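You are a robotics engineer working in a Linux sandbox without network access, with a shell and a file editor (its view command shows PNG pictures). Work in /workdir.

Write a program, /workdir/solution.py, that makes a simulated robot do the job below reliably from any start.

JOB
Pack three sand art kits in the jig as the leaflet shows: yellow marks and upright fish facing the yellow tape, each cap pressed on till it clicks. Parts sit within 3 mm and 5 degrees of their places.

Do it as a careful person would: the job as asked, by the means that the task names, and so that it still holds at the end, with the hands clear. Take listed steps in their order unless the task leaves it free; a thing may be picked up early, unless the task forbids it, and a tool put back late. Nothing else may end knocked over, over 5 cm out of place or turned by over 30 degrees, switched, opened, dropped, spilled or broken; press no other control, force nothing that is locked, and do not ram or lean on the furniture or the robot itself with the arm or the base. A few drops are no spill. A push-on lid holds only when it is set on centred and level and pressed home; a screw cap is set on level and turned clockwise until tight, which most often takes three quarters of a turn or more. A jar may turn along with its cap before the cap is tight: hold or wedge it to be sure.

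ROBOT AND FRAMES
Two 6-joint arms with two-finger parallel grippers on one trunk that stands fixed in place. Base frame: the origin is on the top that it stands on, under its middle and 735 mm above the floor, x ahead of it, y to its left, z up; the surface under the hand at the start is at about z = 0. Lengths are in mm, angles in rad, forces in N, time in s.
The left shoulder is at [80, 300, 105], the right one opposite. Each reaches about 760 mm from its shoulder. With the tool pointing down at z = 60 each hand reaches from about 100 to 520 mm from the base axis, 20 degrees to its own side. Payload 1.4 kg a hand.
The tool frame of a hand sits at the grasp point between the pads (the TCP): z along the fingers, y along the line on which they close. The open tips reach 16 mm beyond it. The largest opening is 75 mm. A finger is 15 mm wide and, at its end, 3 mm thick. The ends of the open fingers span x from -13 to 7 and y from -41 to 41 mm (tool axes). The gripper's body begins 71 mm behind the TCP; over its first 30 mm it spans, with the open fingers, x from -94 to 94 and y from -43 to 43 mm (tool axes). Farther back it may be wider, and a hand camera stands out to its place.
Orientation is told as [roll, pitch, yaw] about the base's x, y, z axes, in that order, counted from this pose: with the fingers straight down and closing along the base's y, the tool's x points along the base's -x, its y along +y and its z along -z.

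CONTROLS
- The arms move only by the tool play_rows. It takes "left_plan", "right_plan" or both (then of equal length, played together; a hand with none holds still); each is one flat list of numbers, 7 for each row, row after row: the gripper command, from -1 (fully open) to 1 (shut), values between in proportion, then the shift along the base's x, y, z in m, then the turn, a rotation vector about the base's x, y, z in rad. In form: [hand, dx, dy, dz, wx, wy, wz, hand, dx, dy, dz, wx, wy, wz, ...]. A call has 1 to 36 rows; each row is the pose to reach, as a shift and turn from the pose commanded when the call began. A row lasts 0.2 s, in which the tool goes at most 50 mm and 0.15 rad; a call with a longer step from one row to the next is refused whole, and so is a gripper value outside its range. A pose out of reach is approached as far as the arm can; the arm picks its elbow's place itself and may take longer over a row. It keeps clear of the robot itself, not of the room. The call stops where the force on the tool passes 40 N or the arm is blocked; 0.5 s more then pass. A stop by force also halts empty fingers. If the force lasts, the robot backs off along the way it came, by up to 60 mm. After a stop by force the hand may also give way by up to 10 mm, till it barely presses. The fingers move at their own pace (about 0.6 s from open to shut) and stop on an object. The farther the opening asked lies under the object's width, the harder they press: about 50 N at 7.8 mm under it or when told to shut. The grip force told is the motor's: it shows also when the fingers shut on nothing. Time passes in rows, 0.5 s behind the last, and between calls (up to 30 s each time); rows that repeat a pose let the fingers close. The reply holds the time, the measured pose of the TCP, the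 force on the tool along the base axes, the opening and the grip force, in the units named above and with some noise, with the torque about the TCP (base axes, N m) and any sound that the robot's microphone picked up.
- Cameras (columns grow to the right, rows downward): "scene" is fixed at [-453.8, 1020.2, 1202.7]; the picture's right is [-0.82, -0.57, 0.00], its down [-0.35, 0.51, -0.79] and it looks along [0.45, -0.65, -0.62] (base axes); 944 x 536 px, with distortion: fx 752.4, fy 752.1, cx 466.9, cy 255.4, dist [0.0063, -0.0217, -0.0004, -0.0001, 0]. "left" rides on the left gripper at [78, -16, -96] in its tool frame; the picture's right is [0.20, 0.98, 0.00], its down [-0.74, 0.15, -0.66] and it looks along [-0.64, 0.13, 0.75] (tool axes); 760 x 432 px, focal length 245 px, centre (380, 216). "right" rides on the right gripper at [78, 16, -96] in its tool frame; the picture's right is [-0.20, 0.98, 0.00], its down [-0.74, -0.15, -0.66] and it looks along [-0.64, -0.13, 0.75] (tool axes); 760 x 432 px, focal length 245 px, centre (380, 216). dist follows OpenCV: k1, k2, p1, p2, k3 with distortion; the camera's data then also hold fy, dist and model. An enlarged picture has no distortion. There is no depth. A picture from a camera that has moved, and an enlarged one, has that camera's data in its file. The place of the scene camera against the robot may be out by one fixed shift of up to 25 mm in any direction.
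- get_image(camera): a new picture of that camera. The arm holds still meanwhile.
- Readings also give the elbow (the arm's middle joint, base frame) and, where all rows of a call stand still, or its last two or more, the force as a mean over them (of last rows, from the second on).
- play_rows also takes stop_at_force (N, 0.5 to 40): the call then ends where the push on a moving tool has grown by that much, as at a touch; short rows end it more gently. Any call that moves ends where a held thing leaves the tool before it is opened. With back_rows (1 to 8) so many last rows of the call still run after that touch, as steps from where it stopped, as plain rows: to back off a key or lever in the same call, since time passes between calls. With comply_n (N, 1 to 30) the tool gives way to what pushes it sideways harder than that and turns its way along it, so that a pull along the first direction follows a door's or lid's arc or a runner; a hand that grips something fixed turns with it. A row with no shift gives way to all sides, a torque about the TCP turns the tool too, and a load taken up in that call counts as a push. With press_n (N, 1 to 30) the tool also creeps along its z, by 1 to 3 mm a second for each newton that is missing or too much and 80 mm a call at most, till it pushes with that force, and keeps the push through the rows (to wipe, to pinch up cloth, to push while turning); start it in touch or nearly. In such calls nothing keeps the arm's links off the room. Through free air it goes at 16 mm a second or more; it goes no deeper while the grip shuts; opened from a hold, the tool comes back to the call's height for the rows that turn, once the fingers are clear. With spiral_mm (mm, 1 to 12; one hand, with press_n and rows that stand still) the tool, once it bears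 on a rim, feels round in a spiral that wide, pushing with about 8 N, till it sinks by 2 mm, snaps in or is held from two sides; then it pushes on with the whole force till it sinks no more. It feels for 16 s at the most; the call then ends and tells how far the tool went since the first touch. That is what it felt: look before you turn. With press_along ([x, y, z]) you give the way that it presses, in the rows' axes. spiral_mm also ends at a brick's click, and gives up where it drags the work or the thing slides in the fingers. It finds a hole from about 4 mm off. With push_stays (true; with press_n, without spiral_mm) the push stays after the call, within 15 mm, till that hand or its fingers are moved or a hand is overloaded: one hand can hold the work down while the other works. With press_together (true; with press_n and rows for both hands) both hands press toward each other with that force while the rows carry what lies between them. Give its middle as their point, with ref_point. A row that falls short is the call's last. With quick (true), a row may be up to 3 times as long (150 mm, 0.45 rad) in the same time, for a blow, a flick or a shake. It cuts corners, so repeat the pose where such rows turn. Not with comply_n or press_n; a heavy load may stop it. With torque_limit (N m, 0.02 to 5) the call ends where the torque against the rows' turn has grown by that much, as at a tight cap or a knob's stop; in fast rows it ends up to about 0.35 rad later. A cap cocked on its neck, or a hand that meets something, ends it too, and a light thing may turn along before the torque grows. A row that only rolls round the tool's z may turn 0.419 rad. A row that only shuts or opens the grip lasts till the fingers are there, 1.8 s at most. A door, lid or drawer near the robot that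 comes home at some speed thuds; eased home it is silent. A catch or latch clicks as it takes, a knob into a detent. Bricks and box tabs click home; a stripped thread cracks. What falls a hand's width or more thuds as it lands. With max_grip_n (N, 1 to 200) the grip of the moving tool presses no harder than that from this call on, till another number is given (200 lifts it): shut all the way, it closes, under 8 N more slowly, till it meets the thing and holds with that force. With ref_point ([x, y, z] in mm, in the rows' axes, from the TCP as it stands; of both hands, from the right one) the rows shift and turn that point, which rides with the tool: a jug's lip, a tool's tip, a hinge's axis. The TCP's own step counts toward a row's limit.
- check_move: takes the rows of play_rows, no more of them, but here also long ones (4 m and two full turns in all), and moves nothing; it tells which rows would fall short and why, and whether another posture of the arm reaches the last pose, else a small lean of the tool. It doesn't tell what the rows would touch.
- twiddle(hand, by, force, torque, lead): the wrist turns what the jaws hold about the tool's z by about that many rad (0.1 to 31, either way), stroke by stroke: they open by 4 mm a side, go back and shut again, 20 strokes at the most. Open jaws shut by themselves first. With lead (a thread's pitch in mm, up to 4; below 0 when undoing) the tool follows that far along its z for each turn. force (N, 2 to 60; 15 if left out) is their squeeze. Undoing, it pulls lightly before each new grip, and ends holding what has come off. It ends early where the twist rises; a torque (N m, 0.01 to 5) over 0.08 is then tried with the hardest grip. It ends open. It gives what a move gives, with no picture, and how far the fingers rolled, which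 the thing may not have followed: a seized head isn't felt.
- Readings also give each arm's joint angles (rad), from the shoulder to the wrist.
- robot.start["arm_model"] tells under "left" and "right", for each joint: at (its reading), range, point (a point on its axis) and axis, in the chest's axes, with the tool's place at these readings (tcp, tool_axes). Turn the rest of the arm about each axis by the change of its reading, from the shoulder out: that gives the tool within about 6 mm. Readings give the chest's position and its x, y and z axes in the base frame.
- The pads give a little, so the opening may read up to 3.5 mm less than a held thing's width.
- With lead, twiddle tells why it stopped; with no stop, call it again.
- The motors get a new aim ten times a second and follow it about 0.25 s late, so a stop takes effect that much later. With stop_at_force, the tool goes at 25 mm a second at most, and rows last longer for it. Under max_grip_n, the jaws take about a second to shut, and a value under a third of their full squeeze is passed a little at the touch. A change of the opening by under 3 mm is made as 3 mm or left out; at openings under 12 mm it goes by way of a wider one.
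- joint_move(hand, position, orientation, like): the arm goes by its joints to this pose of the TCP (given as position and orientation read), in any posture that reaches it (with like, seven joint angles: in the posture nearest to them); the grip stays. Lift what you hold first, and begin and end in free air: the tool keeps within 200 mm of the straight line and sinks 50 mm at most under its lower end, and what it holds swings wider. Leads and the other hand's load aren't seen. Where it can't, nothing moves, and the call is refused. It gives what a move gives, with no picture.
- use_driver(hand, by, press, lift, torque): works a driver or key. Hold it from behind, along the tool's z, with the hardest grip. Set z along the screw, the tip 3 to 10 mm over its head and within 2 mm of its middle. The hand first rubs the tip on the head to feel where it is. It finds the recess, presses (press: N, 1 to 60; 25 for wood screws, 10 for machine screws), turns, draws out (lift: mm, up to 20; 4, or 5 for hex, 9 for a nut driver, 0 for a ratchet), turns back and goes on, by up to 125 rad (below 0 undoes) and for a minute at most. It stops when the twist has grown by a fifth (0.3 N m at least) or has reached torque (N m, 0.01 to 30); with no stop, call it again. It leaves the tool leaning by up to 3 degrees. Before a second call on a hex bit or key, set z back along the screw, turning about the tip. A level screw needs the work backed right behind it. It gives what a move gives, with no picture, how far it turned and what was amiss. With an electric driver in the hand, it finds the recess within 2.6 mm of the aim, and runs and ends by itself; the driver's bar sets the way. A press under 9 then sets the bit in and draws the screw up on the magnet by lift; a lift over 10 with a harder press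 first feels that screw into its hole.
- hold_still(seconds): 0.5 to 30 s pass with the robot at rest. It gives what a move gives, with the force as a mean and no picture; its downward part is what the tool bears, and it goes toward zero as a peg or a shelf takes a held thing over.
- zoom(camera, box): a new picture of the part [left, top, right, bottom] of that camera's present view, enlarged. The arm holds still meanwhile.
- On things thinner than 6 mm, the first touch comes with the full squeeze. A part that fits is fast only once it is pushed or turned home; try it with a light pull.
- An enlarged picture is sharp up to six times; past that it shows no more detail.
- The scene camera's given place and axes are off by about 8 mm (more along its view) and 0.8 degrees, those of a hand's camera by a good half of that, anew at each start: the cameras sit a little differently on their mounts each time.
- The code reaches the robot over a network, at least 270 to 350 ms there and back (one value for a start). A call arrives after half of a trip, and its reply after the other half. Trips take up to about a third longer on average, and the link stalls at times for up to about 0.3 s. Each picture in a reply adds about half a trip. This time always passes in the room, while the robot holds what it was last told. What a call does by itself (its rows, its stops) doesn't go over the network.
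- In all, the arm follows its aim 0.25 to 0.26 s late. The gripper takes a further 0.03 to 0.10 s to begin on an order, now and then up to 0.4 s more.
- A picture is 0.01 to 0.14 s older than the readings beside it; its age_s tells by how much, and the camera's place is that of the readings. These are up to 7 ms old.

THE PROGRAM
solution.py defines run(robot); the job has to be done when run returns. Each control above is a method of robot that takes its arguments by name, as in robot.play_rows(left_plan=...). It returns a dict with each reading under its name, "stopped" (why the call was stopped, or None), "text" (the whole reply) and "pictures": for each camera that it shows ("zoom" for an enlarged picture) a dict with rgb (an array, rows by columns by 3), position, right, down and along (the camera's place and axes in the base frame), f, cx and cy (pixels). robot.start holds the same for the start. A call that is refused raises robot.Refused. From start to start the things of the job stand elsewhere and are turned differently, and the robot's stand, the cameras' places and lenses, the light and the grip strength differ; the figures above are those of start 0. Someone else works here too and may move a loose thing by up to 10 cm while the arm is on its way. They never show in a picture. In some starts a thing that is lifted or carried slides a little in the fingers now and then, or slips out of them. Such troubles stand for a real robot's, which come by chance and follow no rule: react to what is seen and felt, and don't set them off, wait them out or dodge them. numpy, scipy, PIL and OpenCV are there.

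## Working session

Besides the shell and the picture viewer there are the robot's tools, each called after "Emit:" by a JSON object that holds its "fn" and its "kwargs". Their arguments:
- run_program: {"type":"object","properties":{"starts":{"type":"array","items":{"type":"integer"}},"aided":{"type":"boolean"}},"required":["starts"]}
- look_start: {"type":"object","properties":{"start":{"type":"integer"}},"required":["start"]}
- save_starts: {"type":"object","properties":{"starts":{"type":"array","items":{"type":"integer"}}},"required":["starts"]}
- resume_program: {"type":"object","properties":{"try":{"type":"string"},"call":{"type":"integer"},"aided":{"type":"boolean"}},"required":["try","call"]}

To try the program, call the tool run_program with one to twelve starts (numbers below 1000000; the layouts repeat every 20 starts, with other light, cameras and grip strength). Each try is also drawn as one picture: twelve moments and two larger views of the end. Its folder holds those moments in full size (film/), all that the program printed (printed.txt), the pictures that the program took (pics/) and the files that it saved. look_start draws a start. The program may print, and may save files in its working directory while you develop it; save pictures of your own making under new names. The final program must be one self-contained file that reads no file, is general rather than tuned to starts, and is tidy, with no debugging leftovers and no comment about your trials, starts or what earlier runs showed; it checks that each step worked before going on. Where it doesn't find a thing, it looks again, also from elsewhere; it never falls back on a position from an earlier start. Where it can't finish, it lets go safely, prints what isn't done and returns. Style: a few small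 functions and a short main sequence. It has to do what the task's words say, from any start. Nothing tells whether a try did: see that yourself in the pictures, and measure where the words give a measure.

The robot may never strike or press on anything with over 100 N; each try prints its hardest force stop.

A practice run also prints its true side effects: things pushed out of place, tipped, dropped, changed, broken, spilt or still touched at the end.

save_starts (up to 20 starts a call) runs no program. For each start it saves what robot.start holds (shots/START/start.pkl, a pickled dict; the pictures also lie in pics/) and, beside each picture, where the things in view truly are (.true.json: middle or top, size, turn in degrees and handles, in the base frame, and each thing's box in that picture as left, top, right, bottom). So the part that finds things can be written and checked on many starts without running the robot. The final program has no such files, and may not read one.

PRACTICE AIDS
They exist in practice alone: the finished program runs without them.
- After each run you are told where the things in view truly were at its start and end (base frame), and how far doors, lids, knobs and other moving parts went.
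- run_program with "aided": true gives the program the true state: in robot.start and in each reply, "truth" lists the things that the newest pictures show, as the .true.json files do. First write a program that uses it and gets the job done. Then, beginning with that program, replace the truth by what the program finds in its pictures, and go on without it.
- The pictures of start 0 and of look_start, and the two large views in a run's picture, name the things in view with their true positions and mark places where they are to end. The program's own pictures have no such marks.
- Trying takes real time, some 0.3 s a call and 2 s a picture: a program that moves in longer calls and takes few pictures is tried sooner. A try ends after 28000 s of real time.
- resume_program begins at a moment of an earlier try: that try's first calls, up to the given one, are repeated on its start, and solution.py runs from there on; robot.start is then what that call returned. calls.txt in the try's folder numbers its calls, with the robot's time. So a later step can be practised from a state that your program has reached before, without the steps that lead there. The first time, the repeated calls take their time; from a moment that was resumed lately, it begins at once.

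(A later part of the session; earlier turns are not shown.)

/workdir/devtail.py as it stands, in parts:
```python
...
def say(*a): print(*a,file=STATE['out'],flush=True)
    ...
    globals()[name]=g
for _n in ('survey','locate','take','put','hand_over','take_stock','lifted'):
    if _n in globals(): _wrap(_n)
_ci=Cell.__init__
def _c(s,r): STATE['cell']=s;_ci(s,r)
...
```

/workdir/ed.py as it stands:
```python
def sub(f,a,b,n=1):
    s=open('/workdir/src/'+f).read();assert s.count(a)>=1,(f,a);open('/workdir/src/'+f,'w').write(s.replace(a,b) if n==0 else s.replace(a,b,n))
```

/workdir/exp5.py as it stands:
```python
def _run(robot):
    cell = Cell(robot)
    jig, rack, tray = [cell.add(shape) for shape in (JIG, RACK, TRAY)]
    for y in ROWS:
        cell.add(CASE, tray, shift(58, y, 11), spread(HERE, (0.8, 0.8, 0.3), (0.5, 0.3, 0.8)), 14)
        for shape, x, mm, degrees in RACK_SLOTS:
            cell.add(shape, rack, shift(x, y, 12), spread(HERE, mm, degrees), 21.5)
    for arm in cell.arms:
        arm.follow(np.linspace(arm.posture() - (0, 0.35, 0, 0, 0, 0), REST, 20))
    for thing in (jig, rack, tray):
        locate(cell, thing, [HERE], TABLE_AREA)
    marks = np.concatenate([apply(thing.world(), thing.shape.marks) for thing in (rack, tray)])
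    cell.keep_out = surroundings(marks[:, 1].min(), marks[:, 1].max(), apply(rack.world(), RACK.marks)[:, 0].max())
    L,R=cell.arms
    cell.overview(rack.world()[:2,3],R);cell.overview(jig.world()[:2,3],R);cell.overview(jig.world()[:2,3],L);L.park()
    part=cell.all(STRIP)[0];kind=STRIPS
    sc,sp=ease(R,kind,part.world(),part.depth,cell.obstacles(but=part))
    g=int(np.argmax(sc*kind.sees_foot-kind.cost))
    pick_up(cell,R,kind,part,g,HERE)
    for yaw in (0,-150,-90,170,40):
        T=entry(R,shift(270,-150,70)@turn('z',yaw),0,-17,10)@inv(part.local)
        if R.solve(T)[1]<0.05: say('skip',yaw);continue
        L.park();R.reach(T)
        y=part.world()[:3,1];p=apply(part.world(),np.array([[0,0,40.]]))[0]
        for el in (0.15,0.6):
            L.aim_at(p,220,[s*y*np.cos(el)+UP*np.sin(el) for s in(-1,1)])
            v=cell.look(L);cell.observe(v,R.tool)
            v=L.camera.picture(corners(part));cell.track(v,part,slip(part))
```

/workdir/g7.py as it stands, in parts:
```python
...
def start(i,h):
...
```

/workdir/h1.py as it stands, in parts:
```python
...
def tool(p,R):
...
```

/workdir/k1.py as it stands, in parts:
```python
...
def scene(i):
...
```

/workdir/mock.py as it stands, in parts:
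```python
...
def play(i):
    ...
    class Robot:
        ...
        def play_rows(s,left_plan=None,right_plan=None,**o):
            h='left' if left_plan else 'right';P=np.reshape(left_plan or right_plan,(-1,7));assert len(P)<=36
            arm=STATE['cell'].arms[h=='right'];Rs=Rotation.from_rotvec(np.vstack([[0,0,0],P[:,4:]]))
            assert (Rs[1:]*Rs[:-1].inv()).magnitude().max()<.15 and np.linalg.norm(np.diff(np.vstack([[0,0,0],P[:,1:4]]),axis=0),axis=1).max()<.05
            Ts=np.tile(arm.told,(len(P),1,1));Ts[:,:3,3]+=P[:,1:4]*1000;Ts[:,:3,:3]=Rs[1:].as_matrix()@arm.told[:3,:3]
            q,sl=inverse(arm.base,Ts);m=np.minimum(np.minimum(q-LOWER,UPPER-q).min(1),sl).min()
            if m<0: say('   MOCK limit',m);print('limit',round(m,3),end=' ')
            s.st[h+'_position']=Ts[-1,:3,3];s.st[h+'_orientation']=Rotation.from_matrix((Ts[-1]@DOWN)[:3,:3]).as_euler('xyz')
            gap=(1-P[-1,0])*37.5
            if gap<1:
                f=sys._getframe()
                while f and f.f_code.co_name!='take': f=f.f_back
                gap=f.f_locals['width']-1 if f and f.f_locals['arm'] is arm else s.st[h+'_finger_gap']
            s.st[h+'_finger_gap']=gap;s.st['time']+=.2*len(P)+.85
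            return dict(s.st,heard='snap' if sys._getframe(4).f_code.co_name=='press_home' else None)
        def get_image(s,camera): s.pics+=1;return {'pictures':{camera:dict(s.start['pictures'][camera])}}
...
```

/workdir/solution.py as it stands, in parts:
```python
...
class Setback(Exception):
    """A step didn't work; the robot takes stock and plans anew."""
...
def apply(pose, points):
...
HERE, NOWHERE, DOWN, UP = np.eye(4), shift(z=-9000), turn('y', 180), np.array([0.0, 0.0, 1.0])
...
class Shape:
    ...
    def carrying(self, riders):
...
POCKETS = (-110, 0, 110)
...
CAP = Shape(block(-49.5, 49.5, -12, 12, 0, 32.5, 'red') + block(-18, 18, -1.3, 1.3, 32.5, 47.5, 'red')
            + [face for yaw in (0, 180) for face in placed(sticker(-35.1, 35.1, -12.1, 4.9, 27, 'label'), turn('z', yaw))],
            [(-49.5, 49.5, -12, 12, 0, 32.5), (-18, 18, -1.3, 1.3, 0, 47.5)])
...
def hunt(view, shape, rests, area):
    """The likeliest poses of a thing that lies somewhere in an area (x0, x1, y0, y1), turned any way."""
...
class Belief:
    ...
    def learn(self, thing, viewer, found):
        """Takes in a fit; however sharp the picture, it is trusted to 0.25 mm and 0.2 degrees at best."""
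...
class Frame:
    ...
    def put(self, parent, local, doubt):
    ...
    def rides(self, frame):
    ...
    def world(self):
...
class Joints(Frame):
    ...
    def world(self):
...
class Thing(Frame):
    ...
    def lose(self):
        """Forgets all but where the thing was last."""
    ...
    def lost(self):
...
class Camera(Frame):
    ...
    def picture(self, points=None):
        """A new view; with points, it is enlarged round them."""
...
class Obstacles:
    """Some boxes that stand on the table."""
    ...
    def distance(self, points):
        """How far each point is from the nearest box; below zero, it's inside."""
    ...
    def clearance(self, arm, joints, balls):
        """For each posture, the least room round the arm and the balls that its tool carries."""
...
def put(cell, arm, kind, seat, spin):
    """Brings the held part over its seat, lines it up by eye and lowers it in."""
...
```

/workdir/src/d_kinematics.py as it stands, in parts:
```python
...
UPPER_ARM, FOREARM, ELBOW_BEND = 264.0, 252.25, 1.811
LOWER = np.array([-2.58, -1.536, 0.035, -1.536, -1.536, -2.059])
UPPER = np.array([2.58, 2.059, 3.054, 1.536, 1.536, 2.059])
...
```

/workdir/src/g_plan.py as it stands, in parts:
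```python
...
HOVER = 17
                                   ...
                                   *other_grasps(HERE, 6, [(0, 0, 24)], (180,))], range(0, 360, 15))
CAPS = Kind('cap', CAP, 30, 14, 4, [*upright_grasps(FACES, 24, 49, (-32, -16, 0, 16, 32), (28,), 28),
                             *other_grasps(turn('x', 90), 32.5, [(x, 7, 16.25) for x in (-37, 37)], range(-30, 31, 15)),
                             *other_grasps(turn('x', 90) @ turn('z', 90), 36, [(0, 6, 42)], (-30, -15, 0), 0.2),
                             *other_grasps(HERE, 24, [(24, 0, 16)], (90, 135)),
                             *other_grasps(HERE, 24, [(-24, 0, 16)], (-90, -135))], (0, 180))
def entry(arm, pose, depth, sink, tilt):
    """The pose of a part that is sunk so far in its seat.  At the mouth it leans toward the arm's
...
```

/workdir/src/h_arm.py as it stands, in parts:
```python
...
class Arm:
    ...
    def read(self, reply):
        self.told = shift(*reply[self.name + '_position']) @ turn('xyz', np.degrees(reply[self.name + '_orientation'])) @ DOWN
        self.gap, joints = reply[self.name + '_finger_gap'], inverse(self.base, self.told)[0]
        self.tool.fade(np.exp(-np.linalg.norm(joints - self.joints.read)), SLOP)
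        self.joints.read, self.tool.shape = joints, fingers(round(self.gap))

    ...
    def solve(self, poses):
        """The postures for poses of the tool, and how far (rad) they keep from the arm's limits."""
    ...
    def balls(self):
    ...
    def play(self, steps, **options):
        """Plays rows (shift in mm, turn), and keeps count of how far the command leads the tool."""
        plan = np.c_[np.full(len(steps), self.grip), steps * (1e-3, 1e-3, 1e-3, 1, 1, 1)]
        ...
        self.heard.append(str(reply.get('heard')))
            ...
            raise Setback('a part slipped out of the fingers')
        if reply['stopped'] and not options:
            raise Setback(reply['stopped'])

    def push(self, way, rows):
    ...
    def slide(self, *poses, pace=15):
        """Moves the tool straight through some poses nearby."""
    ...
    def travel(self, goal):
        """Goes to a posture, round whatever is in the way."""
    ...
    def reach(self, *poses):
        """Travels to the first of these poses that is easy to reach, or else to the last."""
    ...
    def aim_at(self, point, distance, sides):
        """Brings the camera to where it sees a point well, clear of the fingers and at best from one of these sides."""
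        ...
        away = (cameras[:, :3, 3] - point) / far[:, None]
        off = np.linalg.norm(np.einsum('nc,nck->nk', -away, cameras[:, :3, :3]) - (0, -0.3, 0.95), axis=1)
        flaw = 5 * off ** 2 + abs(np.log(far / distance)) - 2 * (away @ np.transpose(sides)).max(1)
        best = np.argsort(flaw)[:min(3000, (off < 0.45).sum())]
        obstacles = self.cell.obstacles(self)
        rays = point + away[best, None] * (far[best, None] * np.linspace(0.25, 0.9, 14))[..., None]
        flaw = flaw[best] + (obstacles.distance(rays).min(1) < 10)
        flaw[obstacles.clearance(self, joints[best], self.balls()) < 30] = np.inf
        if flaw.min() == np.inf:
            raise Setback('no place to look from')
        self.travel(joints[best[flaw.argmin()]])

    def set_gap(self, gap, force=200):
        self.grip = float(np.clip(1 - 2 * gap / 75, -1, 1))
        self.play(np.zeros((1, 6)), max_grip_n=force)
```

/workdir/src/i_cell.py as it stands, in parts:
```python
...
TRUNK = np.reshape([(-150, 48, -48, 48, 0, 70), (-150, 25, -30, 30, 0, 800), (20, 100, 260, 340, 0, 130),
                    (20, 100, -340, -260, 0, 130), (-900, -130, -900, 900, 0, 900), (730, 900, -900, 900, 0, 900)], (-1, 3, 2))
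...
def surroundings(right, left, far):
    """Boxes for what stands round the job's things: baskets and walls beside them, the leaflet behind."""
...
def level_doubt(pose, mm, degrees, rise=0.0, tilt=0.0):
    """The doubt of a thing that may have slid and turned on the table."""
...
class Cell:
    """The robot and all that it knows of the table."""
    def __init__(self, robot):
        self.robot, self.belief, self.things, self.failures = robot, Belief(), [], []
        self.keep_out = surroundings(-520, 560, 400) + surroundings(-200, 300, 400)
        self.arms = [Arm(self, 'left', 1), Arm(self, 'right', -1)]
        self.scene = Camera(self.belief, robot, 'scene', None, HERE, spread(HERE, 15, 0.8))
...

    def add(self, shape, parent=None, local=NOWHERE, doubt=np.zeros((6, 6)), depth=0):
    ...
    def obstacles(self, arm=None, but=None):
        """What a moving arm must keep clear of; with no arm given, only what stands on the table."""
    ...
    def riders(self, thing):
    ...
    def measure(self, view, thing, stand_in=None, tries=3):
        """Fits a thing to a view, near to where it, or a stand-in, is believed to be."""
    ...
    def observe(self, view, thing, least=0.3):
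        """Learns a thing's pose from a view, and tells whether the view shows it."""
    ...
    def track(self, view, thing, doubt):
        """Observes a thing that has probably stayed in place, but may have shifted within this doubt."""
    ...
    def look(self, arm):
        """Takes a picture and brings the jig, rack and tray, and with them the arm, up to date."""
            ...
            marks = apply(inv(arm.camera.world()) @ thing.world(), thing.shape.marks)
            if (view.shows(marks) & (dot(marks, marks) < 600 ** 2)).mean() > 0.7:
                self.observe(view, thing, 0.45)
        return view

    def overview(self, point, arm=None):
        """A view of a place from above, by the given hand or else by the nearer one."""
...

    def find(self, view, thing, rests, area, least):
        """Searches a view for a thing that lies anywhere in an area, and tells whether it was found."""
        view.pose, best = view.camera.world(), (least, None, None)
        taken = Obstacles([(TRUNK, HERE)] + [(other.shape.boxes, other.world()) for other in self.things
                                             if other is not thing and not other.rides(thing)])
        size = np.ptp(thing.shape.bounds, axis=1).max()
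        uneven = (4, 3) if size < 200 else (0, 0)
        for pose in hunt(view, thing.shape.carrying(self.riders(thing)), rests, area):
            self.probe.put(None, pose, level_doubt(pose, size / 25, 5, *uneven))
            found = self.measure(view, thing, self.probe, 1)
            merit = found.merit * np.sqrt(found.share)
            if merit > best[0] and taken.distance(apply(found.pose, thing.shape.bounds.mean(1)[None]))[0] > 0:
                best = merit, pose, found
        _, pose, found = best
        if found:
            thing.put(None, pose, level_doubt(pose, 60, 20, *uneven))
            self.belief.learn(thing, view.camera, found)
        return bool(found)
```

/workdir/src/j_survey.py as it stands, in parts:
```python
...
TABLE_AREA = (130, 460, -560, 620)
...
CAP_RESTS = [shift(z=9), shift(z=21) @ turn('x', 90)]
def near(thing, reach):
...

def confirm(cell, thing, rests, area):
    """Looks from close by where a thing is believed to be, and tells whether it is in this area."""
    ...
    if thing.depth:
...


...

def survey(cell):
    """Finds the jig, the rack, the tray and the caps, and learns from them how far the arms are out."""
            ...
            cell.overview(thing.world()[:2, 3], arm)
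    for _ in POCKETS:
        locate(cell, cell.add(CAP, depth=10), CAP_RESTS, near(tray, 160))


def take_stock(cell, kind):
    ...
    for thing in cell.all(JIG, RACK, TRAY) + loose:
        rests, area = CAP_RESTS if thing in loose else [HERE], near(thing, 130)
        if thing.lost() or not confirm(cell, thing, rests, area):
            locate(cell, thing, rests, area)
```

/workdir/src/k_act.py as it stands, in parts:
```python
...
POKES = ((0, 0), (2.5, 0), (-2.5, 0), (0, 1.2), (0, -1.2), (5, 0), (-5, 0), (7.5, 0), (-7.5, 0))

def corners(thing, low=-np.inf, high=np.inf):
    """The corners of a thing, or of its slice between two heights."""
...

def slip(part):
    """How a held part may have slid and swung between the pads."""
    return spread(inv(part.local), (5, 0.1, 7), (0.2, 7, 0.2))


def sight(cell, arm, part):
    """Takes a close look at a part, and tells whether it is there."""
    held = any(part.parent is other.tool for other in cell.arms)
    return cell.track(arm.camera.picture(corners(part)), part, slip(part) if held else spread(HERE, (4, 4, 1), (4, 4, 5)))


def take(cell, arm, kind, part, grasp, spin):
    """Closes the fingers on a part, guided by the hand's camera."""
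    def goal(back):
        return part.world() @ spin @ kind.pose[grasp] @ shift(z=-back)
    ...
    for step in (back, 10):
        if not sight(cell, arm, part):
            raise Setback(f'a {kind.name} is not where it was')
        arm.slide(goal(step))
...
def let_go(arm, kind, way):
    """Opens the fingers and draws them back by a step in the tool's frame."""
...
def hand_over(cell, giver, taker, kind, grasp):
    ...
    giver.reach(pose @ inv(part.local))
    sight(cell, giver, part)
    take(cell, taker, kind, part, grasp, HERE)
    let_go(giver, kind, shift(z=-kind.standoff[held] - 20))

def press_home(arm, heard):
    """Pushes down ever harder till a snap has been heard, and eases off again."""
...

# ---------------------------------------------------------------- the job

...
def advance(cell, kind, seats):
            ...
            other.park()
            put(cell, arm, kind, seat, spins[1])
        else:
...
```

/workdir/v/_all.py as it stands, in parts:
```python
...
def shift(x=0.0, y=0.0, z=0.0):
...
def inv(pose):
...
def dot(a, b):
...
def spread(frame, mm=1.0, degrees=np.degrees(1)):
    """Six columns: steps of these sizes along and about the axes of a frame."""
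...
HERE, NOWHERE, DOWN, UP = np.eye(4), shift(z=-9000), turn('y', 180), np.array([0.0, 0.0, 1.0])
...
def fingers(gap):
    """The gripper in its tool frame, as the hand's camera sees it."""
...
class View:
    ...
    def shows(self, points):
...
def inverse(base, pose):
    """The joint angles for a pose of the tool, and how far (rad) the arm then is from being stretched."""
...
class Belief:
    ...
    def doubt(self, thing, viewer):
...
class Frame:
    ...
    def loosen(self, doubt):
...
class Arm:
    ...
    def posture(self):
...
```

View /workdir/v/a.png

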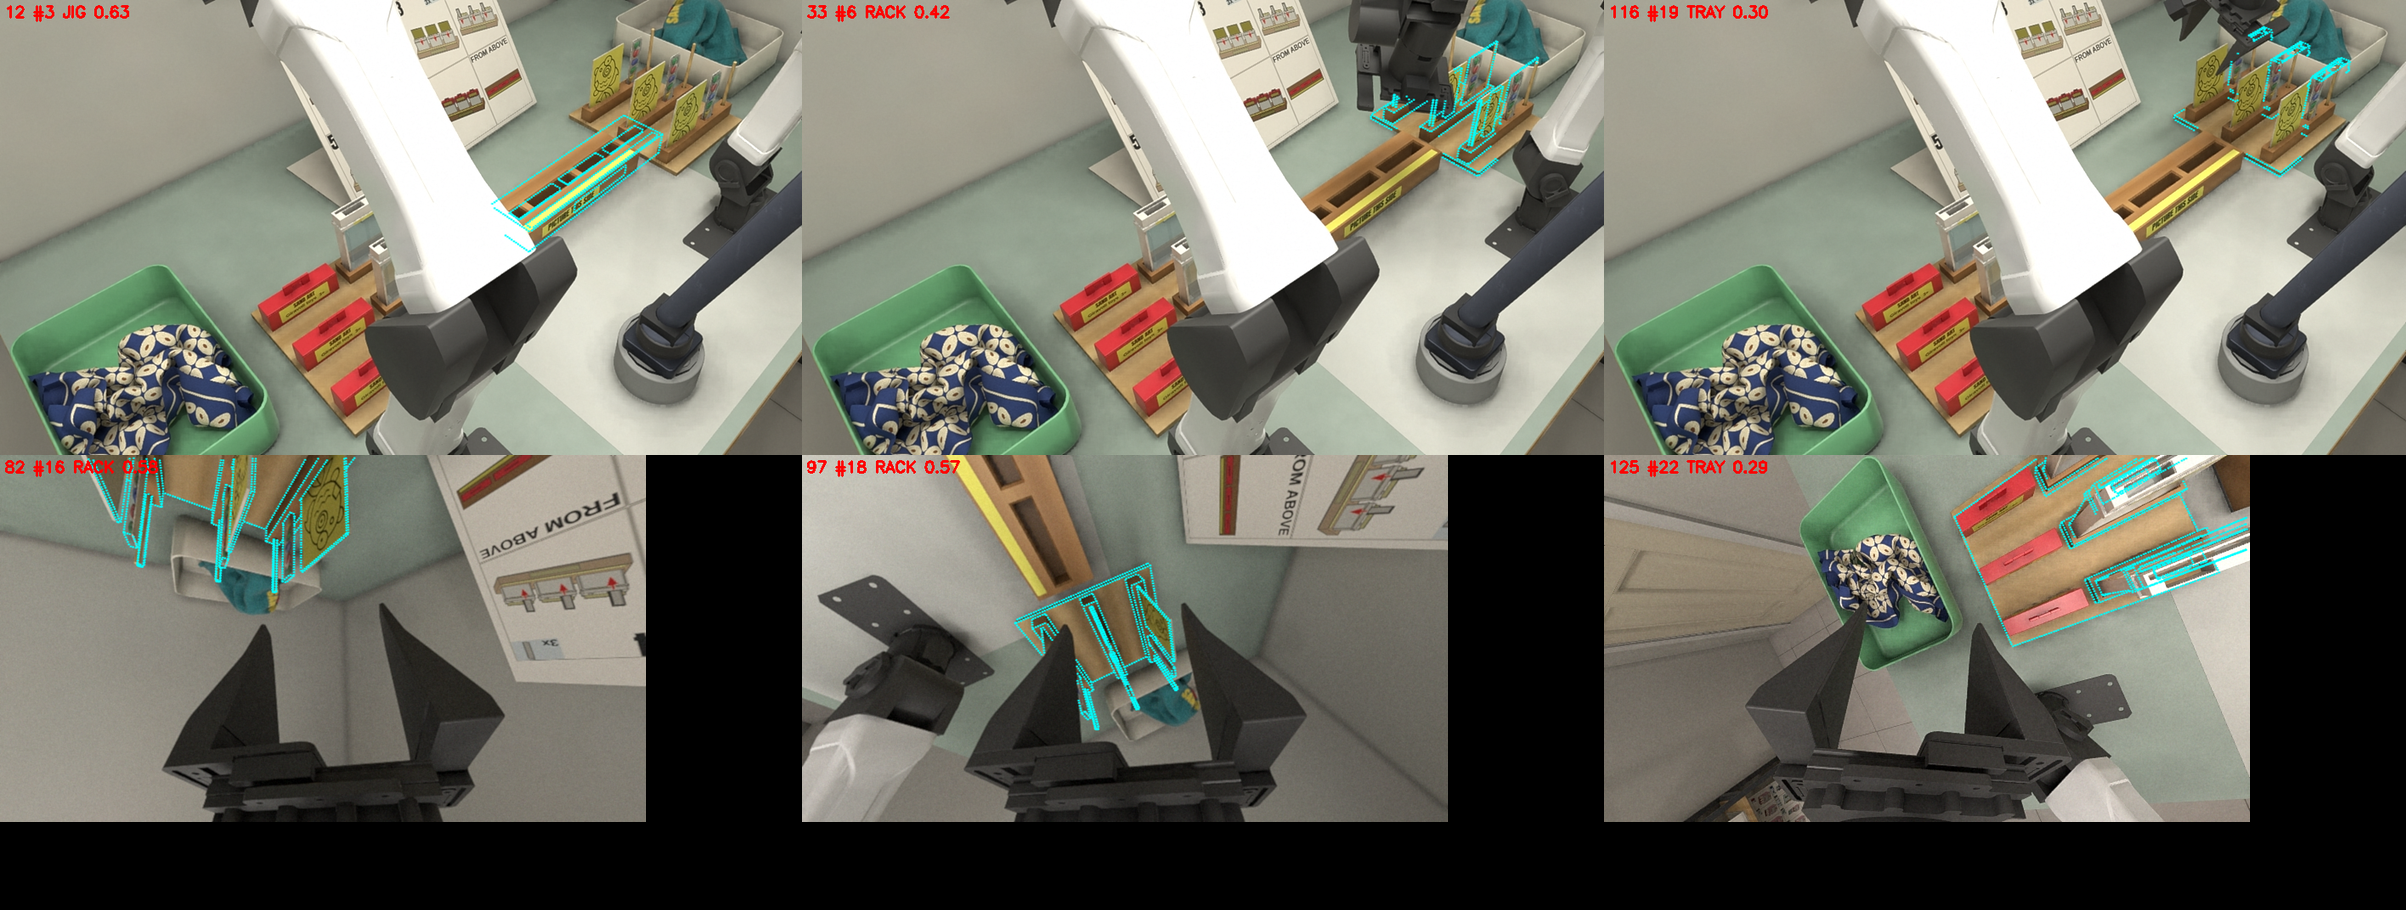

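```bash
cd /workdir && python - <<'E'
from ed import sub
s=open('src/h_arm.py').read()
a=s.index("        best = np.argsort(flaw)[:min");b=s.index("    def set_gap")
s=s[:a]+'''        obstacles = self.cell.obstacles(self)
        for best in np.split(np.argsort(flaw), 60):
            rays = point + away[best, None] * (far[best, None] * np.linspace(0.25, 0.9, 14))[..., None]
            best = best[np.argsort(flaw[best] + (obstacles.distance(rays).min(1) < 10))]
            free = obstacles.clearance(self, joints[best], self.balls()) > 30
            if free.any():
                return self.travel(joints[best[free.argmax()]])
        raise Setback('no place to look from')

'''+s[b:]
open('src/h_arm.py','w').write(s)
sub('i_cell.py','''        self.keep_out = surroundings(-520, 560, 400) + surroundings(-200, 300, 400)
''','''        self.keep_out = surroundings(-520, 560, 400) + surroundings(min(robot.start['right_position'][1] + 130, -200), 300, 400)
''')
s=open('src/i_cell.py').read()
a=s.index("    def find(")
s=s[:a]+'''    def find(self, view, thing, rests, area, least):
        """Searches a view for a thing that lies anywhere in an area, and tells whether it was found."""
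        def trial(pose, tries):
            self.probe.put(None, pose, level_doubt(pose, size / 25, 5, *uneven))
            found = self.measure(view, thing, self.probe, tries)
            apart = taken.distance(apply(found.pose, thing.shape.bounds.mean(1)[None]))[0] > 0
            return found.merit * np.sqrt(found.share) * apart, pose, found

        view.pose, size = view.camera.world(), np.ptp(thing.shape.bounds, axis=1).max()
        taken = Obstacles([(TRUNK, HERE)] + [(other.shape.boxes, other.world()) for other in self.things
                                             if other is not thing and not other.rides(thing)])
        uneven = (4, 3) if thing.depth else (0, 0)
        trials = [trial(pose, 1) for pose in hunt(view, thing.shape.carrying(self.riders(thing)), rests, area)]
        trials += [trial(pose, 3) for _, pose, _ in sorted(trials, key=lambda trial: -trial[0])[:3]]
        merit, pose, found = max(trials, key=lambda trial: trial[0], default=(0, None, None))
        if merit > least:
            thing.put(None, pose, level_doubt(pose, 60, 20, *uneven))
            self.belief.learn(thing, view.camera, found)
        return merit > least
'''
open('src/i_cell.py','w').write(s)
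s=open('src/j_survey.py').read()
a=s.index("def confirm(");b=s.index("def survey(")
s=s[:a]+'''def confirm(cell, thing, rests, reach):
    """Looks from close by where a thing is believed to be, and tells whether it is within reach of that."""
    view = cell.overview(thing.world()[:2, 3])
    if thing.depth:
        view = view.camera.picture(apply(thing.world(), thing.shape.marks * 3))
    return cell.find(view, thing, rests, near(thing, reach), 0.42)


def locate(cell, things, rests, area):
    """Searches an area for lost things, by the scene camera and then by the hands from one place after
    another.  What is glimpsed must also show in a second view from close by."""
    x0, x1, y0, y1 = area
    for attempt in range(10):
        if attempt:
            view = cell.overview(((x0 + x1) / 2, y0 + (y1 - y0) * (0.1 + 0.8 * ((attempt * 0.618 + 0.1) % 1))))
        else:
            view = cell.scene.picture(np.array(list(itertools.product((x0, x1), (y0, y1), (0, 100)))))
        for thing in [thing for thing in things if thing.lost() and cell.find(view, thing, rests, area, 0.27)]:
            if not confirm(cell, thing, rests, 60):
                thing.lose()
        if not any(thing.lost() for thing in things):
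            return
    raise Setback('something of the job is not to be seen')


'''+s[b:]
s=s.replace('''    for thing in (jig, rack, tray):
        locate(cell, thing, [HERE], TABLE_AREA)
''','''    locate(cell, [jig, rack, tray], [HERE], TABLE_AREA)
''').replace('''    for _ in POCKETS:
        locate(cell, cell.add(CAP, depth=10), CAP_RESTS, near(tray, 160))
''','''    locate(cell, [cell.add(CAP, depth=10) for _ in POCKETS], CAP_RESTS, near(tray, 160))
''').replace('''        if thing.lost() or not confirm(cell, thing, rests, area):
            locate(cell, thing, rests, area)
''','''        if thing.lost() or not confirm(cell, thing, rests, 130):
            thing.lose()
            locate(cell, [thing], rests, area)
''')
open('src/j_survey.py','w').write(s)
s=open('exp5.py').read()
s=s.replace('''    for thing in (jig, rack, tray):
        locate(cell, thing, [HERE], TABLE_AREA)
''','''    locate(cell, [jig, rack, tray], [HERE], TABLE_AREA)
''')
open('exp5.py','w').write(s)
E
cat src/[a-z]_*.py devtail.py exp5.py > solution.py
```

```text
(no output)
```

Emit:
{"fn": "run_program", "kwargs": {"starts": [30], "aided": true}}

```text
start 30: the program ran to its end; ended at 172 s after 61 calls; force stops 0; side effects: kit strip0 is still touched; picture: runs/016_start30/film.png
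truly, at the start (base frame, mm): packing jig middle [275.0, -120.0, 20.0], turned -90.0 degrees; clear kit case middle [215.0, 137.0, 65.0], turned -90.0 degrees; fish picture board middle [214.0, -375.0, 71.0], turned -90.0 degrees; carded sand strip middle [215.0, -458.0, 67.0], turned -90.0 degrees; long peeling stick middle [213.0, -509.0, 68.0], turned -90.0 degrees; clear kit case middle [295.0, 137.0, 65.0], turned -90.0 degrees; fish picture board middle [294.0, -375.0, 71.0], turned -90.0 degrees; carded sand strip middle [295.0, -458.0, 67.0], turned -90.0 degrees; long peeling stick middle [294.0, -512.0, 68.0], turned -90.0 degrees; clear kit case middle [375.0, 137.0, 65.0], turned -90.0 degrees; fish picture board middle [377.0, -375.0, 71.0], turned -90.0 degrees; carded sand strip middle [375.0, -458.0, 67.0], turned -90.0 degrees; long peeling stick middle [376.0, -508.0, 68.0], turned -90.0 degrees; red header cap middle [215.0, 255.0, 33.0], turned -90.0 degrees; red header cap middle [295.0, 255.0, 33.0], turned -90.0 degrees; red header cap middle [375.0, 255.0, 33.0], turned -90.0 degrees
truly, at the end (base frame, mm): packing jig middle [275.0, -120.0, 20.0], turned -90.0 degrees; clear kit case middle [215.0, 137.0, 65.0], turned -90.0 degrees; fish picture board middle [213.0, -375.0, 71.0], turned -90.0 degrees; carded sand strip middle [296.0, -147.0, 140.0], turned 41.0 degrees; long peeling stick middle [213.0, -509.0, 68.0], turned -90.0 degrees; clear kit case middle [295.0, 137.0, 65.0], turned -90.0 degrees; fish picture board middle [293.0, -375.0, 71.0], turned -90.0 degrees; carded sand strip middle [295.0, -458.0, 67.0], turned -90.0 degrees; long peeling stick middle [295.0, -510.0, 68.0], turned -90.0 degrees; clear kit case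 middle [375.0, 137.0, 65.0], turned -90.0 degrees; fish picture board middle [376.0, -375.0, 71.0], turned -90.0 degrees; carded sand strip middle [375.0, -458.0, 67.0], turned -90.0 degrees; long peeling stick middle [376.0, -508.0, 68.0], turned -90.0 degrees; red header cap middle [215.0, 255.0, 33.0], turned -90.0 degrees; red header cap middle [295.0, 255.0, 33.0], turned -90.0 degrees; red header cap middle [375.0, 255.0, 33.0], turned -90.0 degrees
cpu 30 calls 61
```

```bash
cd /workdir && python lg.py 016_start30 0 200 | grep "find\|STRIP\|skip\|!!" | cut -c1-150
```

```text
 find scene JIG True [(0.6, 15), (0.6, 17), (0.6, 16), (0.6, 12)] [276.1 -174.7 0.] -89.0 [0. 0. 1.]
 find scene RACK True [(0.6, 30), (0.6, 26), (0.6, 29), (0.6, 28)] [289.3 -425.7 0.] -89.5 [0. 0. 1.]
 find scene TRAY False [(0.2, 36), (0.1, 37), (0.1, 38), (0.1, 40)] [0. 0. -9000.] 0.0 [0. 0. 1.]
 find JIG True [(0.8, 62), (0.8, 52), (0.6, 57), (0.5, 63)] [230.5 -137.9 0.] -91.3 [0. 0. 1.]
 find RACK True [(0.4, 82), (0.4, 72), (0.3, 74), (0.3, 83)] [245.6 -440.0 0.] -90.6 [0. 0. 1.]
 find TRAY True [(0.5, 101), (0.5, 100), (0.5, 91), (0.5, 102)] [283.2 194.7 0.] -88.2 [0. 0. 1.]
 find TRAY True [(0.7, 113), (0.7, 121), (0.7, 120), (0.7, 110)] [265.6 180.9 0.] -91.3 [0. 0. 1.]
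>> take strip STRIP[168. -468. 12.] 32 
 fit[166] STRIP merit 0.85 n 245 sh 0.90 [-0.1 -0.1 -0.0 0.0 -0.0 -1.9] sd [1.2 1.0 0.7 2.5 1.5 3.0]
 fit[170] STRIP merit 0.81 n 246 sh 0.91 [-0.9 -0.8 -0.5 -0.1 0.0 0.0] sd [1.4 1.0 0.9 0.3 0.6 0.4]
 fit[174] STRIP merit 0.67 n 273 sh 0.89 [0.4 -1.7 0.3 -0.1 0.1 -0.2] sd [1.6 1.2 1.1 0.4 0.6 0.4]
 fit[203] STRIP merit 0.87 n 178 sh 0.66 [-1.6 -4.6 0.3 -0.6 -0.2 -0.0] sd [1.6 2.1 1.1 0.8 0.9 0.8]
 fit[210] STRIP merit 0.86 n 246 sh 0.68 [0.6 2.3 -0.4 0.7 -0.3 -0.0] sd [0.6 1.5 0.9 0.7 0.4 0.8]
skip -150
skip -90
skip 170
 fit[220] STRIP merit 0.33 n 227 sh 0.76 [-0.6 -0.8 0.1 -0.1 0.5 0.0] sd [1.1 2.4 1.0 0.9 0.7 0.9]
 fit[221] STRIP merit 0.34 n 227 sh 0.76 [-0.6 -0.7 0.1 -0.0 0.6 0.0] sd [9.5 2.4 7.0 0.7 7.0 0.8]
 fit[227] STRIP merit 0.44 n 204 sh 0.74 [0.2 -0.5 0.1 -0.1 0.3 0.1] sd [0.9 1.8 1.1 0.8 0.4 0.9]
 fit[228] STRIP merit 0.45 n 204 sh 0.74 [0.1 -0.3 0.2 -0.0 0.4 -0.0] sd [9.5 1.9 7.0 0.7 7.0 0.7]
END STRIP [258.8 -158.7 140.2] 39.5 False
END STRIP [247.3 -470. 67.] -91.9 False
END STRIP [327.2 -472.6 67.] -91.9 False
```

```bash
cd /workdir && python rep.py 016_start30 203 210 220 227
```

```text
(no output)
```

View /workdir/v/a.png

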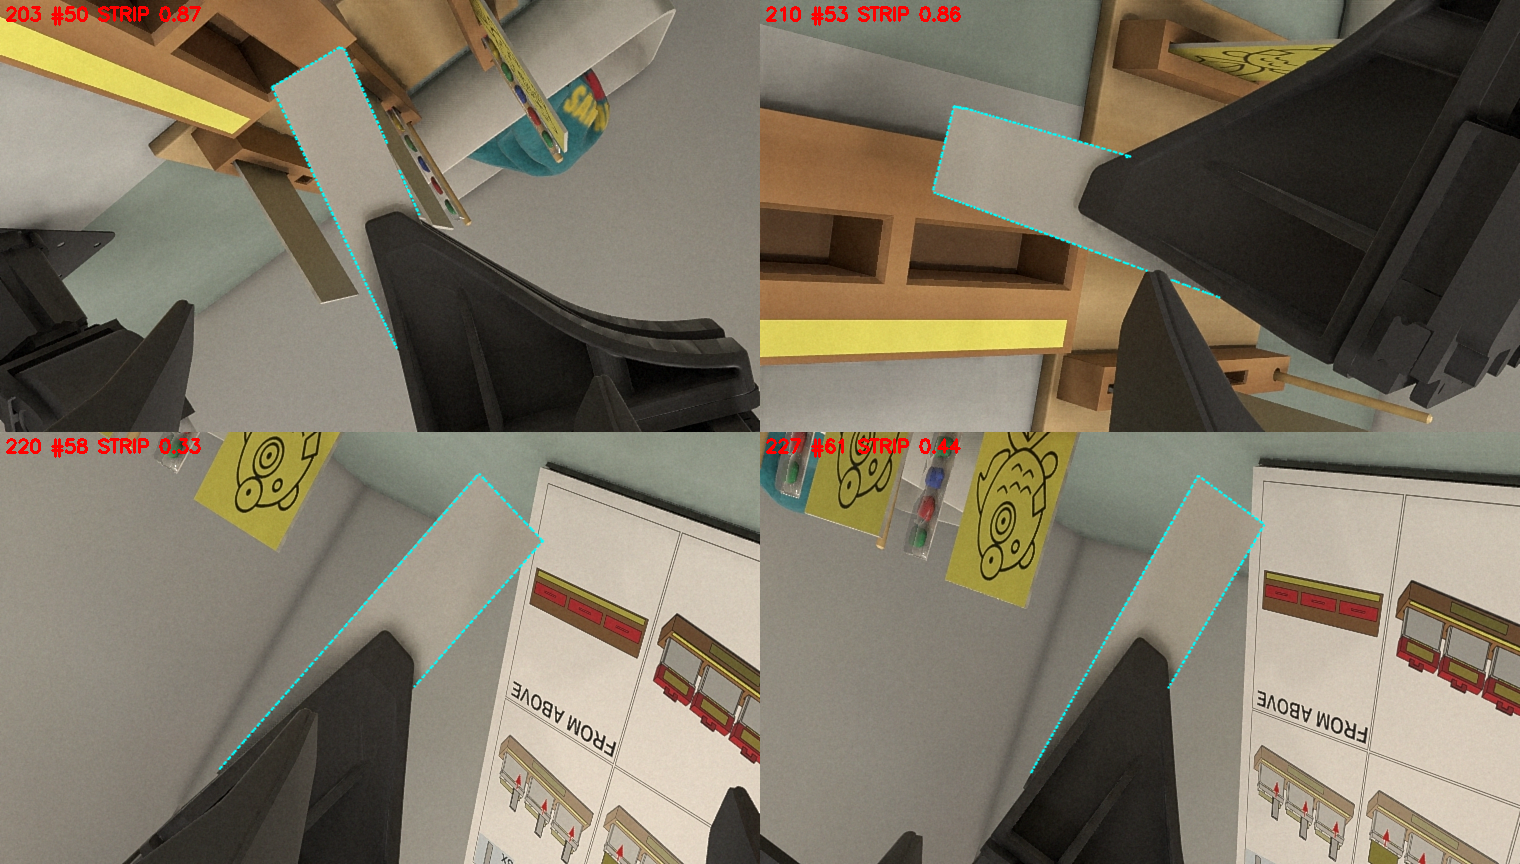

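```bash
cd /workdir && python - <<'E'
from ed import sub
sub('h_arm.py','''        if reply['stopped'] and not options:
            raise''','''        if reply['stopped']:
            raise''')
sub('h_arm.py','''        self.gap, joints = reply[self.name + '_finger_gap'], inverse(self.base, self.told)[0]
''','''        self.gap, self.force = reply[self.name + '_finger_gap'], np.array(reply[self.name + '_contact_force'])
        joints = inverse(self.base, self.told)[0]
''')
sub('h_arm.py',"(0, -0.3, 0.95)","(0, -0.35, 0.94)")
sub('i_cell.py','''    def find(self, view, thing, rests, area, least):
        """Searches a view for a thing that lies anywhere in an area, and tells whether it was found."""''','''    def find(self, view, thing, rests, area, sure):
        """Searches a view for a thing that lies anywhere in an area, and tells whether it was found.
        Only what is found for sure is learnt from; else a glimpse will do."""''')
sub('i_cell.py','''        if merit > least:
            thing.put(None, pose, level_doubt(pose, 60, 20, *uneven))
            self.belief.learn(thing, view.camera, found)
        return merit > least
''','''        if merit < (0.42 if sure else 0.27):
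            return False
        thing.put(None, pose, level_doubt(pose, 60, 20, *uneven))
        if sure:
            self.belief.learn(thing, view.camera, found)
        return True
''')
sub('i_cell.py','''            if (view.shows(marks) & (dot(marks, marks) < 600 ** 2)).mean() > 0.7:
''','''            known = np.linalg.norm(self.belief.doubt(thing, arm.camera)[:3]) < 70
            if known and (view.shows(marks) & (dot(marks, marks) < 600 ** 2)).mean() > 0.7:
''')
sub('j_survey.py',"near(thing, reach), 0.42)","near(thing, reach), True)")
sub('j_survey.py',"area, 0.27)","area, False)")
sub('j_survey.py',"confirm(cell, thing, rests, 60)","confirm(cell, thing, rests, 80)")
sub('j_survey.py',"rests, area = CAP_RESTS if thing in loose else [HERE], near(thing, 130)","rests, area = CAP_RESTS if thing in loose else [HERE], near(thing, 250)")
s=open('src/k_act.py').read()
a=s.index("POKES =");b=s.index("def corners")
s=s[:a]+"POKES = ((0, 0), (0, 0), (1.5, 0), (-1.5, 0), (0, 1), (0, -1), (3, 0), (-3, 0))\n\n\n"+s[b:]
a=s.index("def slip(");b=s.index("def take(")
s=s[:a]+'''def slip(part):
    """How a held part may have slid and swung between the pads."""
    return spread(inv(part.local), (5, 0.1, 7), (0.2, 7, 0.2))


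def watch(cell, watcher, holder, point):
    """Brings the free hand's camera to where it sees a held part side on, and finds how that sits in the fingers."""
    across, part = holder.tool.world()[:3, 1], holder.hold.part
    watcher.aim_at(point, 240, [0.8 * side * across + 0.6 * UP for side in (-1, 1)])
    cell.observe(cell.look(watcher), holder.tool)
    cell.track(watcher.camera.picture(corners(part)), part, slip(part))


'''+s[b:]
s=s.replace('''        if not sight(cell, arm, part):
''','''        view = arm.camera.picture(corners(part))
        seen = cell.observe(view, part, 0.2) if part.parent else cell.track(view, part, level_doubt(part.world(), 6, 6, 2, 2))
        if not seen and not any(other.hold for other in cell.arms):
''').replace('''    sight(cell, giver, part)
''','''    watch(cell, taker, giver, corners(part).mean(0))
''')
a=s.index("def press_home(");b=s.index("# ---------------------------------------------------------------- the job")
s=s[:a]+'''class Insertion:
    """Puts the part that an arm holds into a seat, while the other hand's camera watches."""

    def __init__(self, cell, arm, watcher, kind, seat, spin):
        self.cell, self.arm, self.watcher, self.kind, self.seat, self.spin = cell, arm, watcher, kind, seat, spin
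        self.part, self.grasp, self.offset = arm.hold.part, arm.hold.grasp, HERE
        self.deepest = kind.sink(seat.depth)[self.grasp]
        for self.tilt in np.linspace(0, kind.tilt, 4):
            if arm.solve(self.goal(-HOVER - 8))[1] > 0.08:
                break

    def goal(self, sink):
        pose = self.seat.parent.world() @ self.seat.local @ self.spin @ self.offset
        return entry(self.arm, pose, self.seat.depth, sink, self.tilt) @ inv(self.part.local)

    def approach(self):
        self.arm.reach(self.goal(-HOVER - 25), self.goal(-HOVER - 12), self.goal(-HOVER))
        if not self.cell.observe(self.cell.look(self.arm), self.seat.parent, 0.25):
            raise Setback(f'the place for a {self.kind.name} is not where it was')
        watch(self.cell, self.watcher, self.arm, corners(self.part, high=0).mean(0))
        self.line_up(-HOVER)

    def line_up(self, sink):
        """Holds the part over the seat and finds with both cameras how the two lie to each other."""
        self.arm.slide(self.goal(sink), pace=8)
        self.seat.parent.loosen(level_doubt(self.seat.parent.world(), 0.2, 0.1))
        foot = corners(self.part, high=50)
        for arm in (self.watcher, self.arm):
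            view = arm.camera.picture(np.vstack([foot, foot - UP * 40]))
            self.cell.observe(view, self.seat.parent)
            self.cell.track(view, self.part, slip(self.part)) if arm is self.watcher else self.cell.observe(view, self.part)

    def lower(self):
        """Lowers the part step by step and tells whether it went in; if it is held up, it is raised again."""
        self.arm.lead = np.zeros(3)
        sinks = [sink for sink in (-4, 0, 9, 19, 31, 45) if sink < self.deepest - 4] + [self.deepest]
        for step, sink in enumerate(sinks):
            self.arm.slide(self.goal(sink), pace=4)
            lag = ((self.arm.tool.world() - self.goal(sink)) @ self.part.local)[:3, 3]
            say('      lag', sink, self.goal(sink)[:3, :3].T @ lag, lag[2:], 'lead', self.arm.lead)
            if lag[2] > 6.5:
                self.arm.push(UP * 3 - self.arm.lead, 4)
                self.arm.slide(*[self.goal(above) for above in sinks[step::-1] if above <= max(sink - lag[2] - 5, -4)], pace=6)
                return False
        return True

    def click(self, since):
        """Pushes down ever harder, and tells whether a snap was heard."""
        def snapped():
            return any('snap' in sound for sound in self.arm.heard[since:])

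        while not snapped() and self.arm.force[2] < 31 and self.arm.lead[2] > -120:
            self.arm.push(-UP * (10 if self.arm.force[2] < 20 else 5), 3)
        return snapped()

    def run(self):
        self.approach()
        across, since = self.kind.pose[self.grasp][:3, 1], len(self.arm.heard)
        for along, aside in POKES:
            say('      poke', along, aside, 'tilt', self.tilt)
            self.offset = shift(*along * np.cross(across, UP) + aside * across)
            self.line_up(-8)
            if self.lower():
                home = self.kind is not CAPS or self.click(since)
                self.arm.push(-self.arm.lead, int(np.linalg.norm(self.arm.lead) / 10) + 1)
                if home:
                    return self.release()
                break
        self.arm.slide(self.goal(-HOVER), pace=6)
        raise Setback(f'a {self.kind.name} would not go home')

    def release(self):
        part, seat = self.part, self.seat
        part.put(seat.parent, seat.local @ self.spin, spread(HERE, (0.6, 0.6, 0.4), (1, 0.4, 0.6)))
        part.seat, part.depth = seat, seat.depth
        up = shift(*self.arm.tool.world()[2, :3] * 10)
        let_go(self.arm, self.kind, up if seat.depth > 50 else shift(z=-self.kind.standoff[self.grasp]))
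        self.cell.track(self.watcher.camera.picture(corners(part)), part, spread(HERE, (1, 1, 20), (2, 2, 1)))


'''+s[b:]
s=s.replace("put(cell, arm, kind, seat, spins[1])","Insertion(cell, arm, other, kind, seat, spins[1]).run()")
open('src/k_act.py','w').write(s)
sub('g_plan.py',"CAP, 30, 14, 4,","CAP, 45, 14, 4,")
s=open('devtail.py').read()
s=s.replace("_ci=Cell.__init__","_ia=Insertion.approach\ndef _a(s): say('>> put',s.arm.name,s.kind.name,s.grasp);_ia(s)\nInsertion.approach=_a\n_ci=Cell.__init__").replace("'take_stock','lifted'","'take_stock'")
open('devtail.py','w').write(s)
s=open('mock.py').read()
s=s.replace("sys._getframe(4).f_code.co_name=='press_home'","sys._getframe(4).f_code.co_name=='click'")
open('mock.py','w').write(s)
E
cat > pk.py <<'E'
import sys,glob,re
for d in sorted(sum([glob.glob(f'/workdir/runs/{a}*') for a in sys.argv[1:]],[])):
    L=open(d+'/log.txt').read().split('\n');n='';print('==',d[14:],end=' ');out=[]
    for l in L:
        if l.startswith('#'): n=l.split()[0]
        if l.startswith('>> put'): out.append([n+l.split()[3],[]])
        if l.startswith('      poke'): out[-1][1].append([])
        if l.startswith('      lag'): out[-1][1][-1].append(round(float(re.findall(r'\[(.*?)\]',l)[1])))
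    print(len(out),'puts;',*[f'{a}{b}' for a,b in out if len(b)!=1 or max(b[0],default=9)>4])
E
./build.sh && bash mockall.sh
```

```text
1439 solution.py
0: cpu 19 calls 745 t=998 pics 247 handovers 6 setbacks [] done 15
1: cpu 25 calls 761 t=1033 pics 253 handovers 7 setbacks [] done 15
2: cpu 17 calls 642 t=806 pics 217 handovers 1 setbacks [] done 15
3: Setback: no free way t=307 pics 59 handovers 0 setbacks ['no free way', 'no free way', 'no free way', 'no free way'] done 2
4: cpu 18 calls 661 t=832 pics 223 handovers 2 setbacks [] done 15
5: cpu 21 calls 713 t=930 pics 241 handovers 5 setbacks [] done 15
6: Setback: no free way t=304 pics 59 handovers 0 setbacks ['no free way', 'no free way', 'no free way', 'no free way'] done 2
7: cpu 19 calls 718 t=942 pics 241 handovers 5 setbacks [] done 15
8: cpu 19 calls 668 t=861 pics 223 handovers 2 setbacks [] done 15
9: cpu 23 calls 748 ['#675 the hands have no place to meet'] t=999 pics 250 handovers 7 setbacks ['the hands have no place to meet'] done 15
10: cpu 17 calls 619 t=757 pics 211 handovers 0 setbacks [] done 15
11: cpu 15 calls 639 t=828 pics 217 handovers 1 setbacks [] done 15
12: limit -0.052 cpu 18 calls 703 t=919 pics 235 handovers 4 setbacks [] done 15
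13: Setback: no free way t=295 pics 59 handovers 0 setbacks ['no free way', 'no free way', 'no free way', 'no free way'] done 2
14: cpu 21 calls 774 t=1013 pics 259 handovers 8 setbacks [] done 15
15: cpu 18 calls 768 t=1016 pics 259 handovers 8 setbacks [] done 15
16: cpu 17 calls 684 t=903 pics 229 handovers 3 setbacks [] done 15
17: cpu 18 calls 653 t=852 pics 217 handovers 1 setbacks [] done 15
18: cpu 17 calls 699 t=916 pics 235 handovers 4 setbacks [] done 15
19: Setback: no free way t=283 pics 59 handovers 0 setbacks ['no free way', 'no free way', 'no free way', 'no free way'] done 2
```

```bash
cd /workdir && grep -v "fit\[" v/mock/log3.txt | grep -B14 -m1 "!!" | cut -c1-150; grep -A12 Traceback v/mock/log3.txt | grep File;  grep -v "fit\[" v/mock/log12.txt | grep -B8 -A3 -m1 "MOCK" | cut -c1-150
```

```text
#130 zoom {'camera': 'right', 'box': [195, 16, 560, 223]}
#131 t=213 right rows=2 d=[  0.16   9.36 -23.18] p=[276.39 100.27 145.36] f=[-0.7  0.   0.8] gap=47.0  
#132 zoom {'camera': 'right', 'box': [181, 19, 573, 242]}
#133 t=214 right rows=3 d=[  0.26  14.98 -37.09] p=[276.66 115.26 108.27] f=[-0.7  0.   0.8] gap=47.0  
#134 zoom {'camera': 'right', 'box': [152, 25, 600, 279]}
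#135 t=216 right rows=1 d=[ 0.04  2.25 -5.56] p=[276.69 117.5  102.71] f=[-0.7  0.   0.8] gap=47.0  
#136 t=217 right rows=1 d=[ 0.03  1.5  -3.71] p=[276.72 119.    99.  ] f=[-0.7  0.   0.8] gap=47.0  
#137 t=218 right rows=1 d=[0. 0. 0.] p=[276.72 119.    99.  ] f=[-0.7  0.   0.8] gap=22 {'max_grip_n': 40} 
#138 t=219 right rows=2 d=[ 0. -0.  4.] p=[276.72 119.   103.  ] f=[-0.7  0.   0.8] gap=22  
#139 t=220 right rows=2 d=[0. 0. 7.] p=[276.72 119.   110.  ] f=[-0.7  0.   0.8] gap=22  
#140 t=222 right rows=3 d=[-0. -0. 20.] p=[276.72 119.   130.  ] f=[-0.7  0.   0.8] gap=22  
#141 get_image {'camera': 'right'}
#142 t=223 right rows=2 d=[ 0.  0. 15.] p=[276.72 119.   145.  ] f=[-0.7  0.   0.8] gap=22  
>> put right case 84
!! SETBACK no free way
  File "all.py", line 1433, in run
  File "all.py", line 1363, in run
  File "all.py", line 1353, in pack
  File "all.py", line 1337, in advance
#507 t=669 right rows=2 d=[ 0. -0.  7.] p=[ 295. -510.   98.] f=[ 0.3  0.2 -0.2] gap=5  
#508 t=671 right rows=3 d=[-0.   0.  20.5] p=[ 295.  -510.   118.5] f=[ 0.3  0.2 -0.2] gap=5  
#509 get_image {'camera': 'right'}
#510 t=672 right rows=2 d=[ 0. -0. 15.] p=[ 295.  -510.   133.5] f=[ 0.3  0.2 -0.2] gap=5  
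>> put right stick 32
#511 t=677 right rows=19 d=[-195.16  477.97   93.33] p=[ 99.84 -32.03 226.83] f=[ 0.3  0.2 -0.2] gap=5  
#512 get_image {'camera': 'right'}
#513 t=681 left rows=16 d=[-170.92 -210.7  -292.1 ] p=[194.17  89.3  331.38] f=[ 0.4  0.1 -1. ] gap=34.0  
   MOCK limit -0.051946684517426345
#514 t=685 left rows=16 d=[-138.24   20.06 -107.26] p=[ 55.92 109.37 224.12] f=[ 0.4  0.1 -1. ] gap=34.0  
#515 get_image {'camera': 'left'}
#516 zoom {'camera': 'left', 'box': [274, 0, 603, 187]}
```

```bash
cd /workdir && sed -i 's/LOWER = np.array(\[-2.58, -1.536, 0.035,/LOWER = np.array([-2.58, -1.536, 0.35,/' src/d_kinematics.py && cat >> devtail.py <<'E'
_tr=Arm.travel
def _t(s,goal):
    try: _tr(s,goal)
    except Setback as e:
        if 'free way' in str(e): say('   ends',s.posture(),goal,s.cell.obstacles(s).clearance(s,np.array([s.posture(),goal]),s.balls()),s.cell.obstacles(s).clearance(s,np.linspace(s.posture(),goal,15),s.balls()))
        raise
Arm.travel=_t
E
export OMP_NUM_THREADS=1 OPENBLAS_NUM_THREADS=1; (python mock.py 3 13 > v/mock1.txt & python mock.py 6 19 12 >v/mock2.txt; wait); cat v/mock1.txt v/mock2.txt | cut -c1-100; grep -h -m2 ends v/mock/log{3,6,13,19}.txt
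```

```text
3: IndexError: index 84 is out of bounds for axis 1 with size 67
cpu 19 calls 411 ['#134 no free way']
   t=578 pics 139 handovers 0 setbacks ['no free way'] done 9
13: Setback: no free way
cpu 30 calls 157 ['#132 no free way', '#141 no free way', '#149 no free way', '#157 no free way']
   t=265 pics 59 handovers 0 setbacks ['no free way', 'no free way', 'no free way', 'no free way'] d
6: Setback: no free way
cpu 28 calls 167 ['#135 no free way', '#147 no free way', '#157 no free way', '#167 no free way']
   t=292 pics 59 handovers 0 setbacks ['no free way', 'no free way', 'no free way', 'no free way'] d
19: IndexError: index 71 is out of bounds for axis 1 with size 67
cpu 22 calls 457 ['#130 no free way']
   t=640 pics 157 handovers 3 setbacks ['no free way'] done 9
12: cpu 18 calls 698 
   t=907 pics 235 handovers 4 setbacks [] done 15
   ends [ 1.07  0.69  0.82  1.29  0.17 -0.45] [ 0.99  0.02  1.66  1.45 -0.39  1.62] [29.56 11.81] [29.56 33.43 34.91 36.37 37.77 39.75 35.92 24.61 14.86  6.47 -0.8  -7.19 -9.49  0.27 11.81]
   ends [ 0.85  0.84  0.58  1.32  0.34 -0.65] [ 1.07 -0.07  1.71  1.33 -0.5   1.23] [32. 12.] [32.   34.66 37.37 40.39 44.28 48.71 51.78 58.89 61.62 47.43 33.74 21.69 12.54  9.49 12.  ]
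   ends [ 0.   -0.3   1.05  0.45 -0.    0.  ] [ 1.07 -0.07  1.71  1.33 -0.5   1.23] [93.98 12.  ] [ 93.98  98.37 103.05 107.92 112.93 117.98 115.05  88.49  83.11  84.    66.08  40.38  15.25  -5.85  12.  ]
   ends [ 0.85  0.76  0.73  1.22  0.29 -0.55] [ 1.21  0.02  1.63  1.35 -0.51  1.29] [32. 12.] [32.   32.72 34.06 37.61 40.5  39.22 39.7  43.8  46.73 43.37 31.18 21.08 14.01 11.51 12.  ]
   ends [ 0.   -0.3   1.05  0.45 -0.    0.  ] [ 1.21  0.02  1.63  1.35 -0.51  1.29] [93.98 12.  ] [ 93.98  99.94 106.23 112.73 119.29 125.78 115.79  92.69  90.86  92.98  62.66  36.25  11.2   -8.2   12.  ]
   ends [ 1.03  0.71  0.78  1.32  0.19 -0.49] [ 1.12  0.14  1.48  1.4  -0.36  1.23] [32. 12.] [32.   33.48 35.04 36.68 38.37 40.11 41.88 40.77 32.72 24.05 16.81 11.51  9.08  9.82 12.  ]
```

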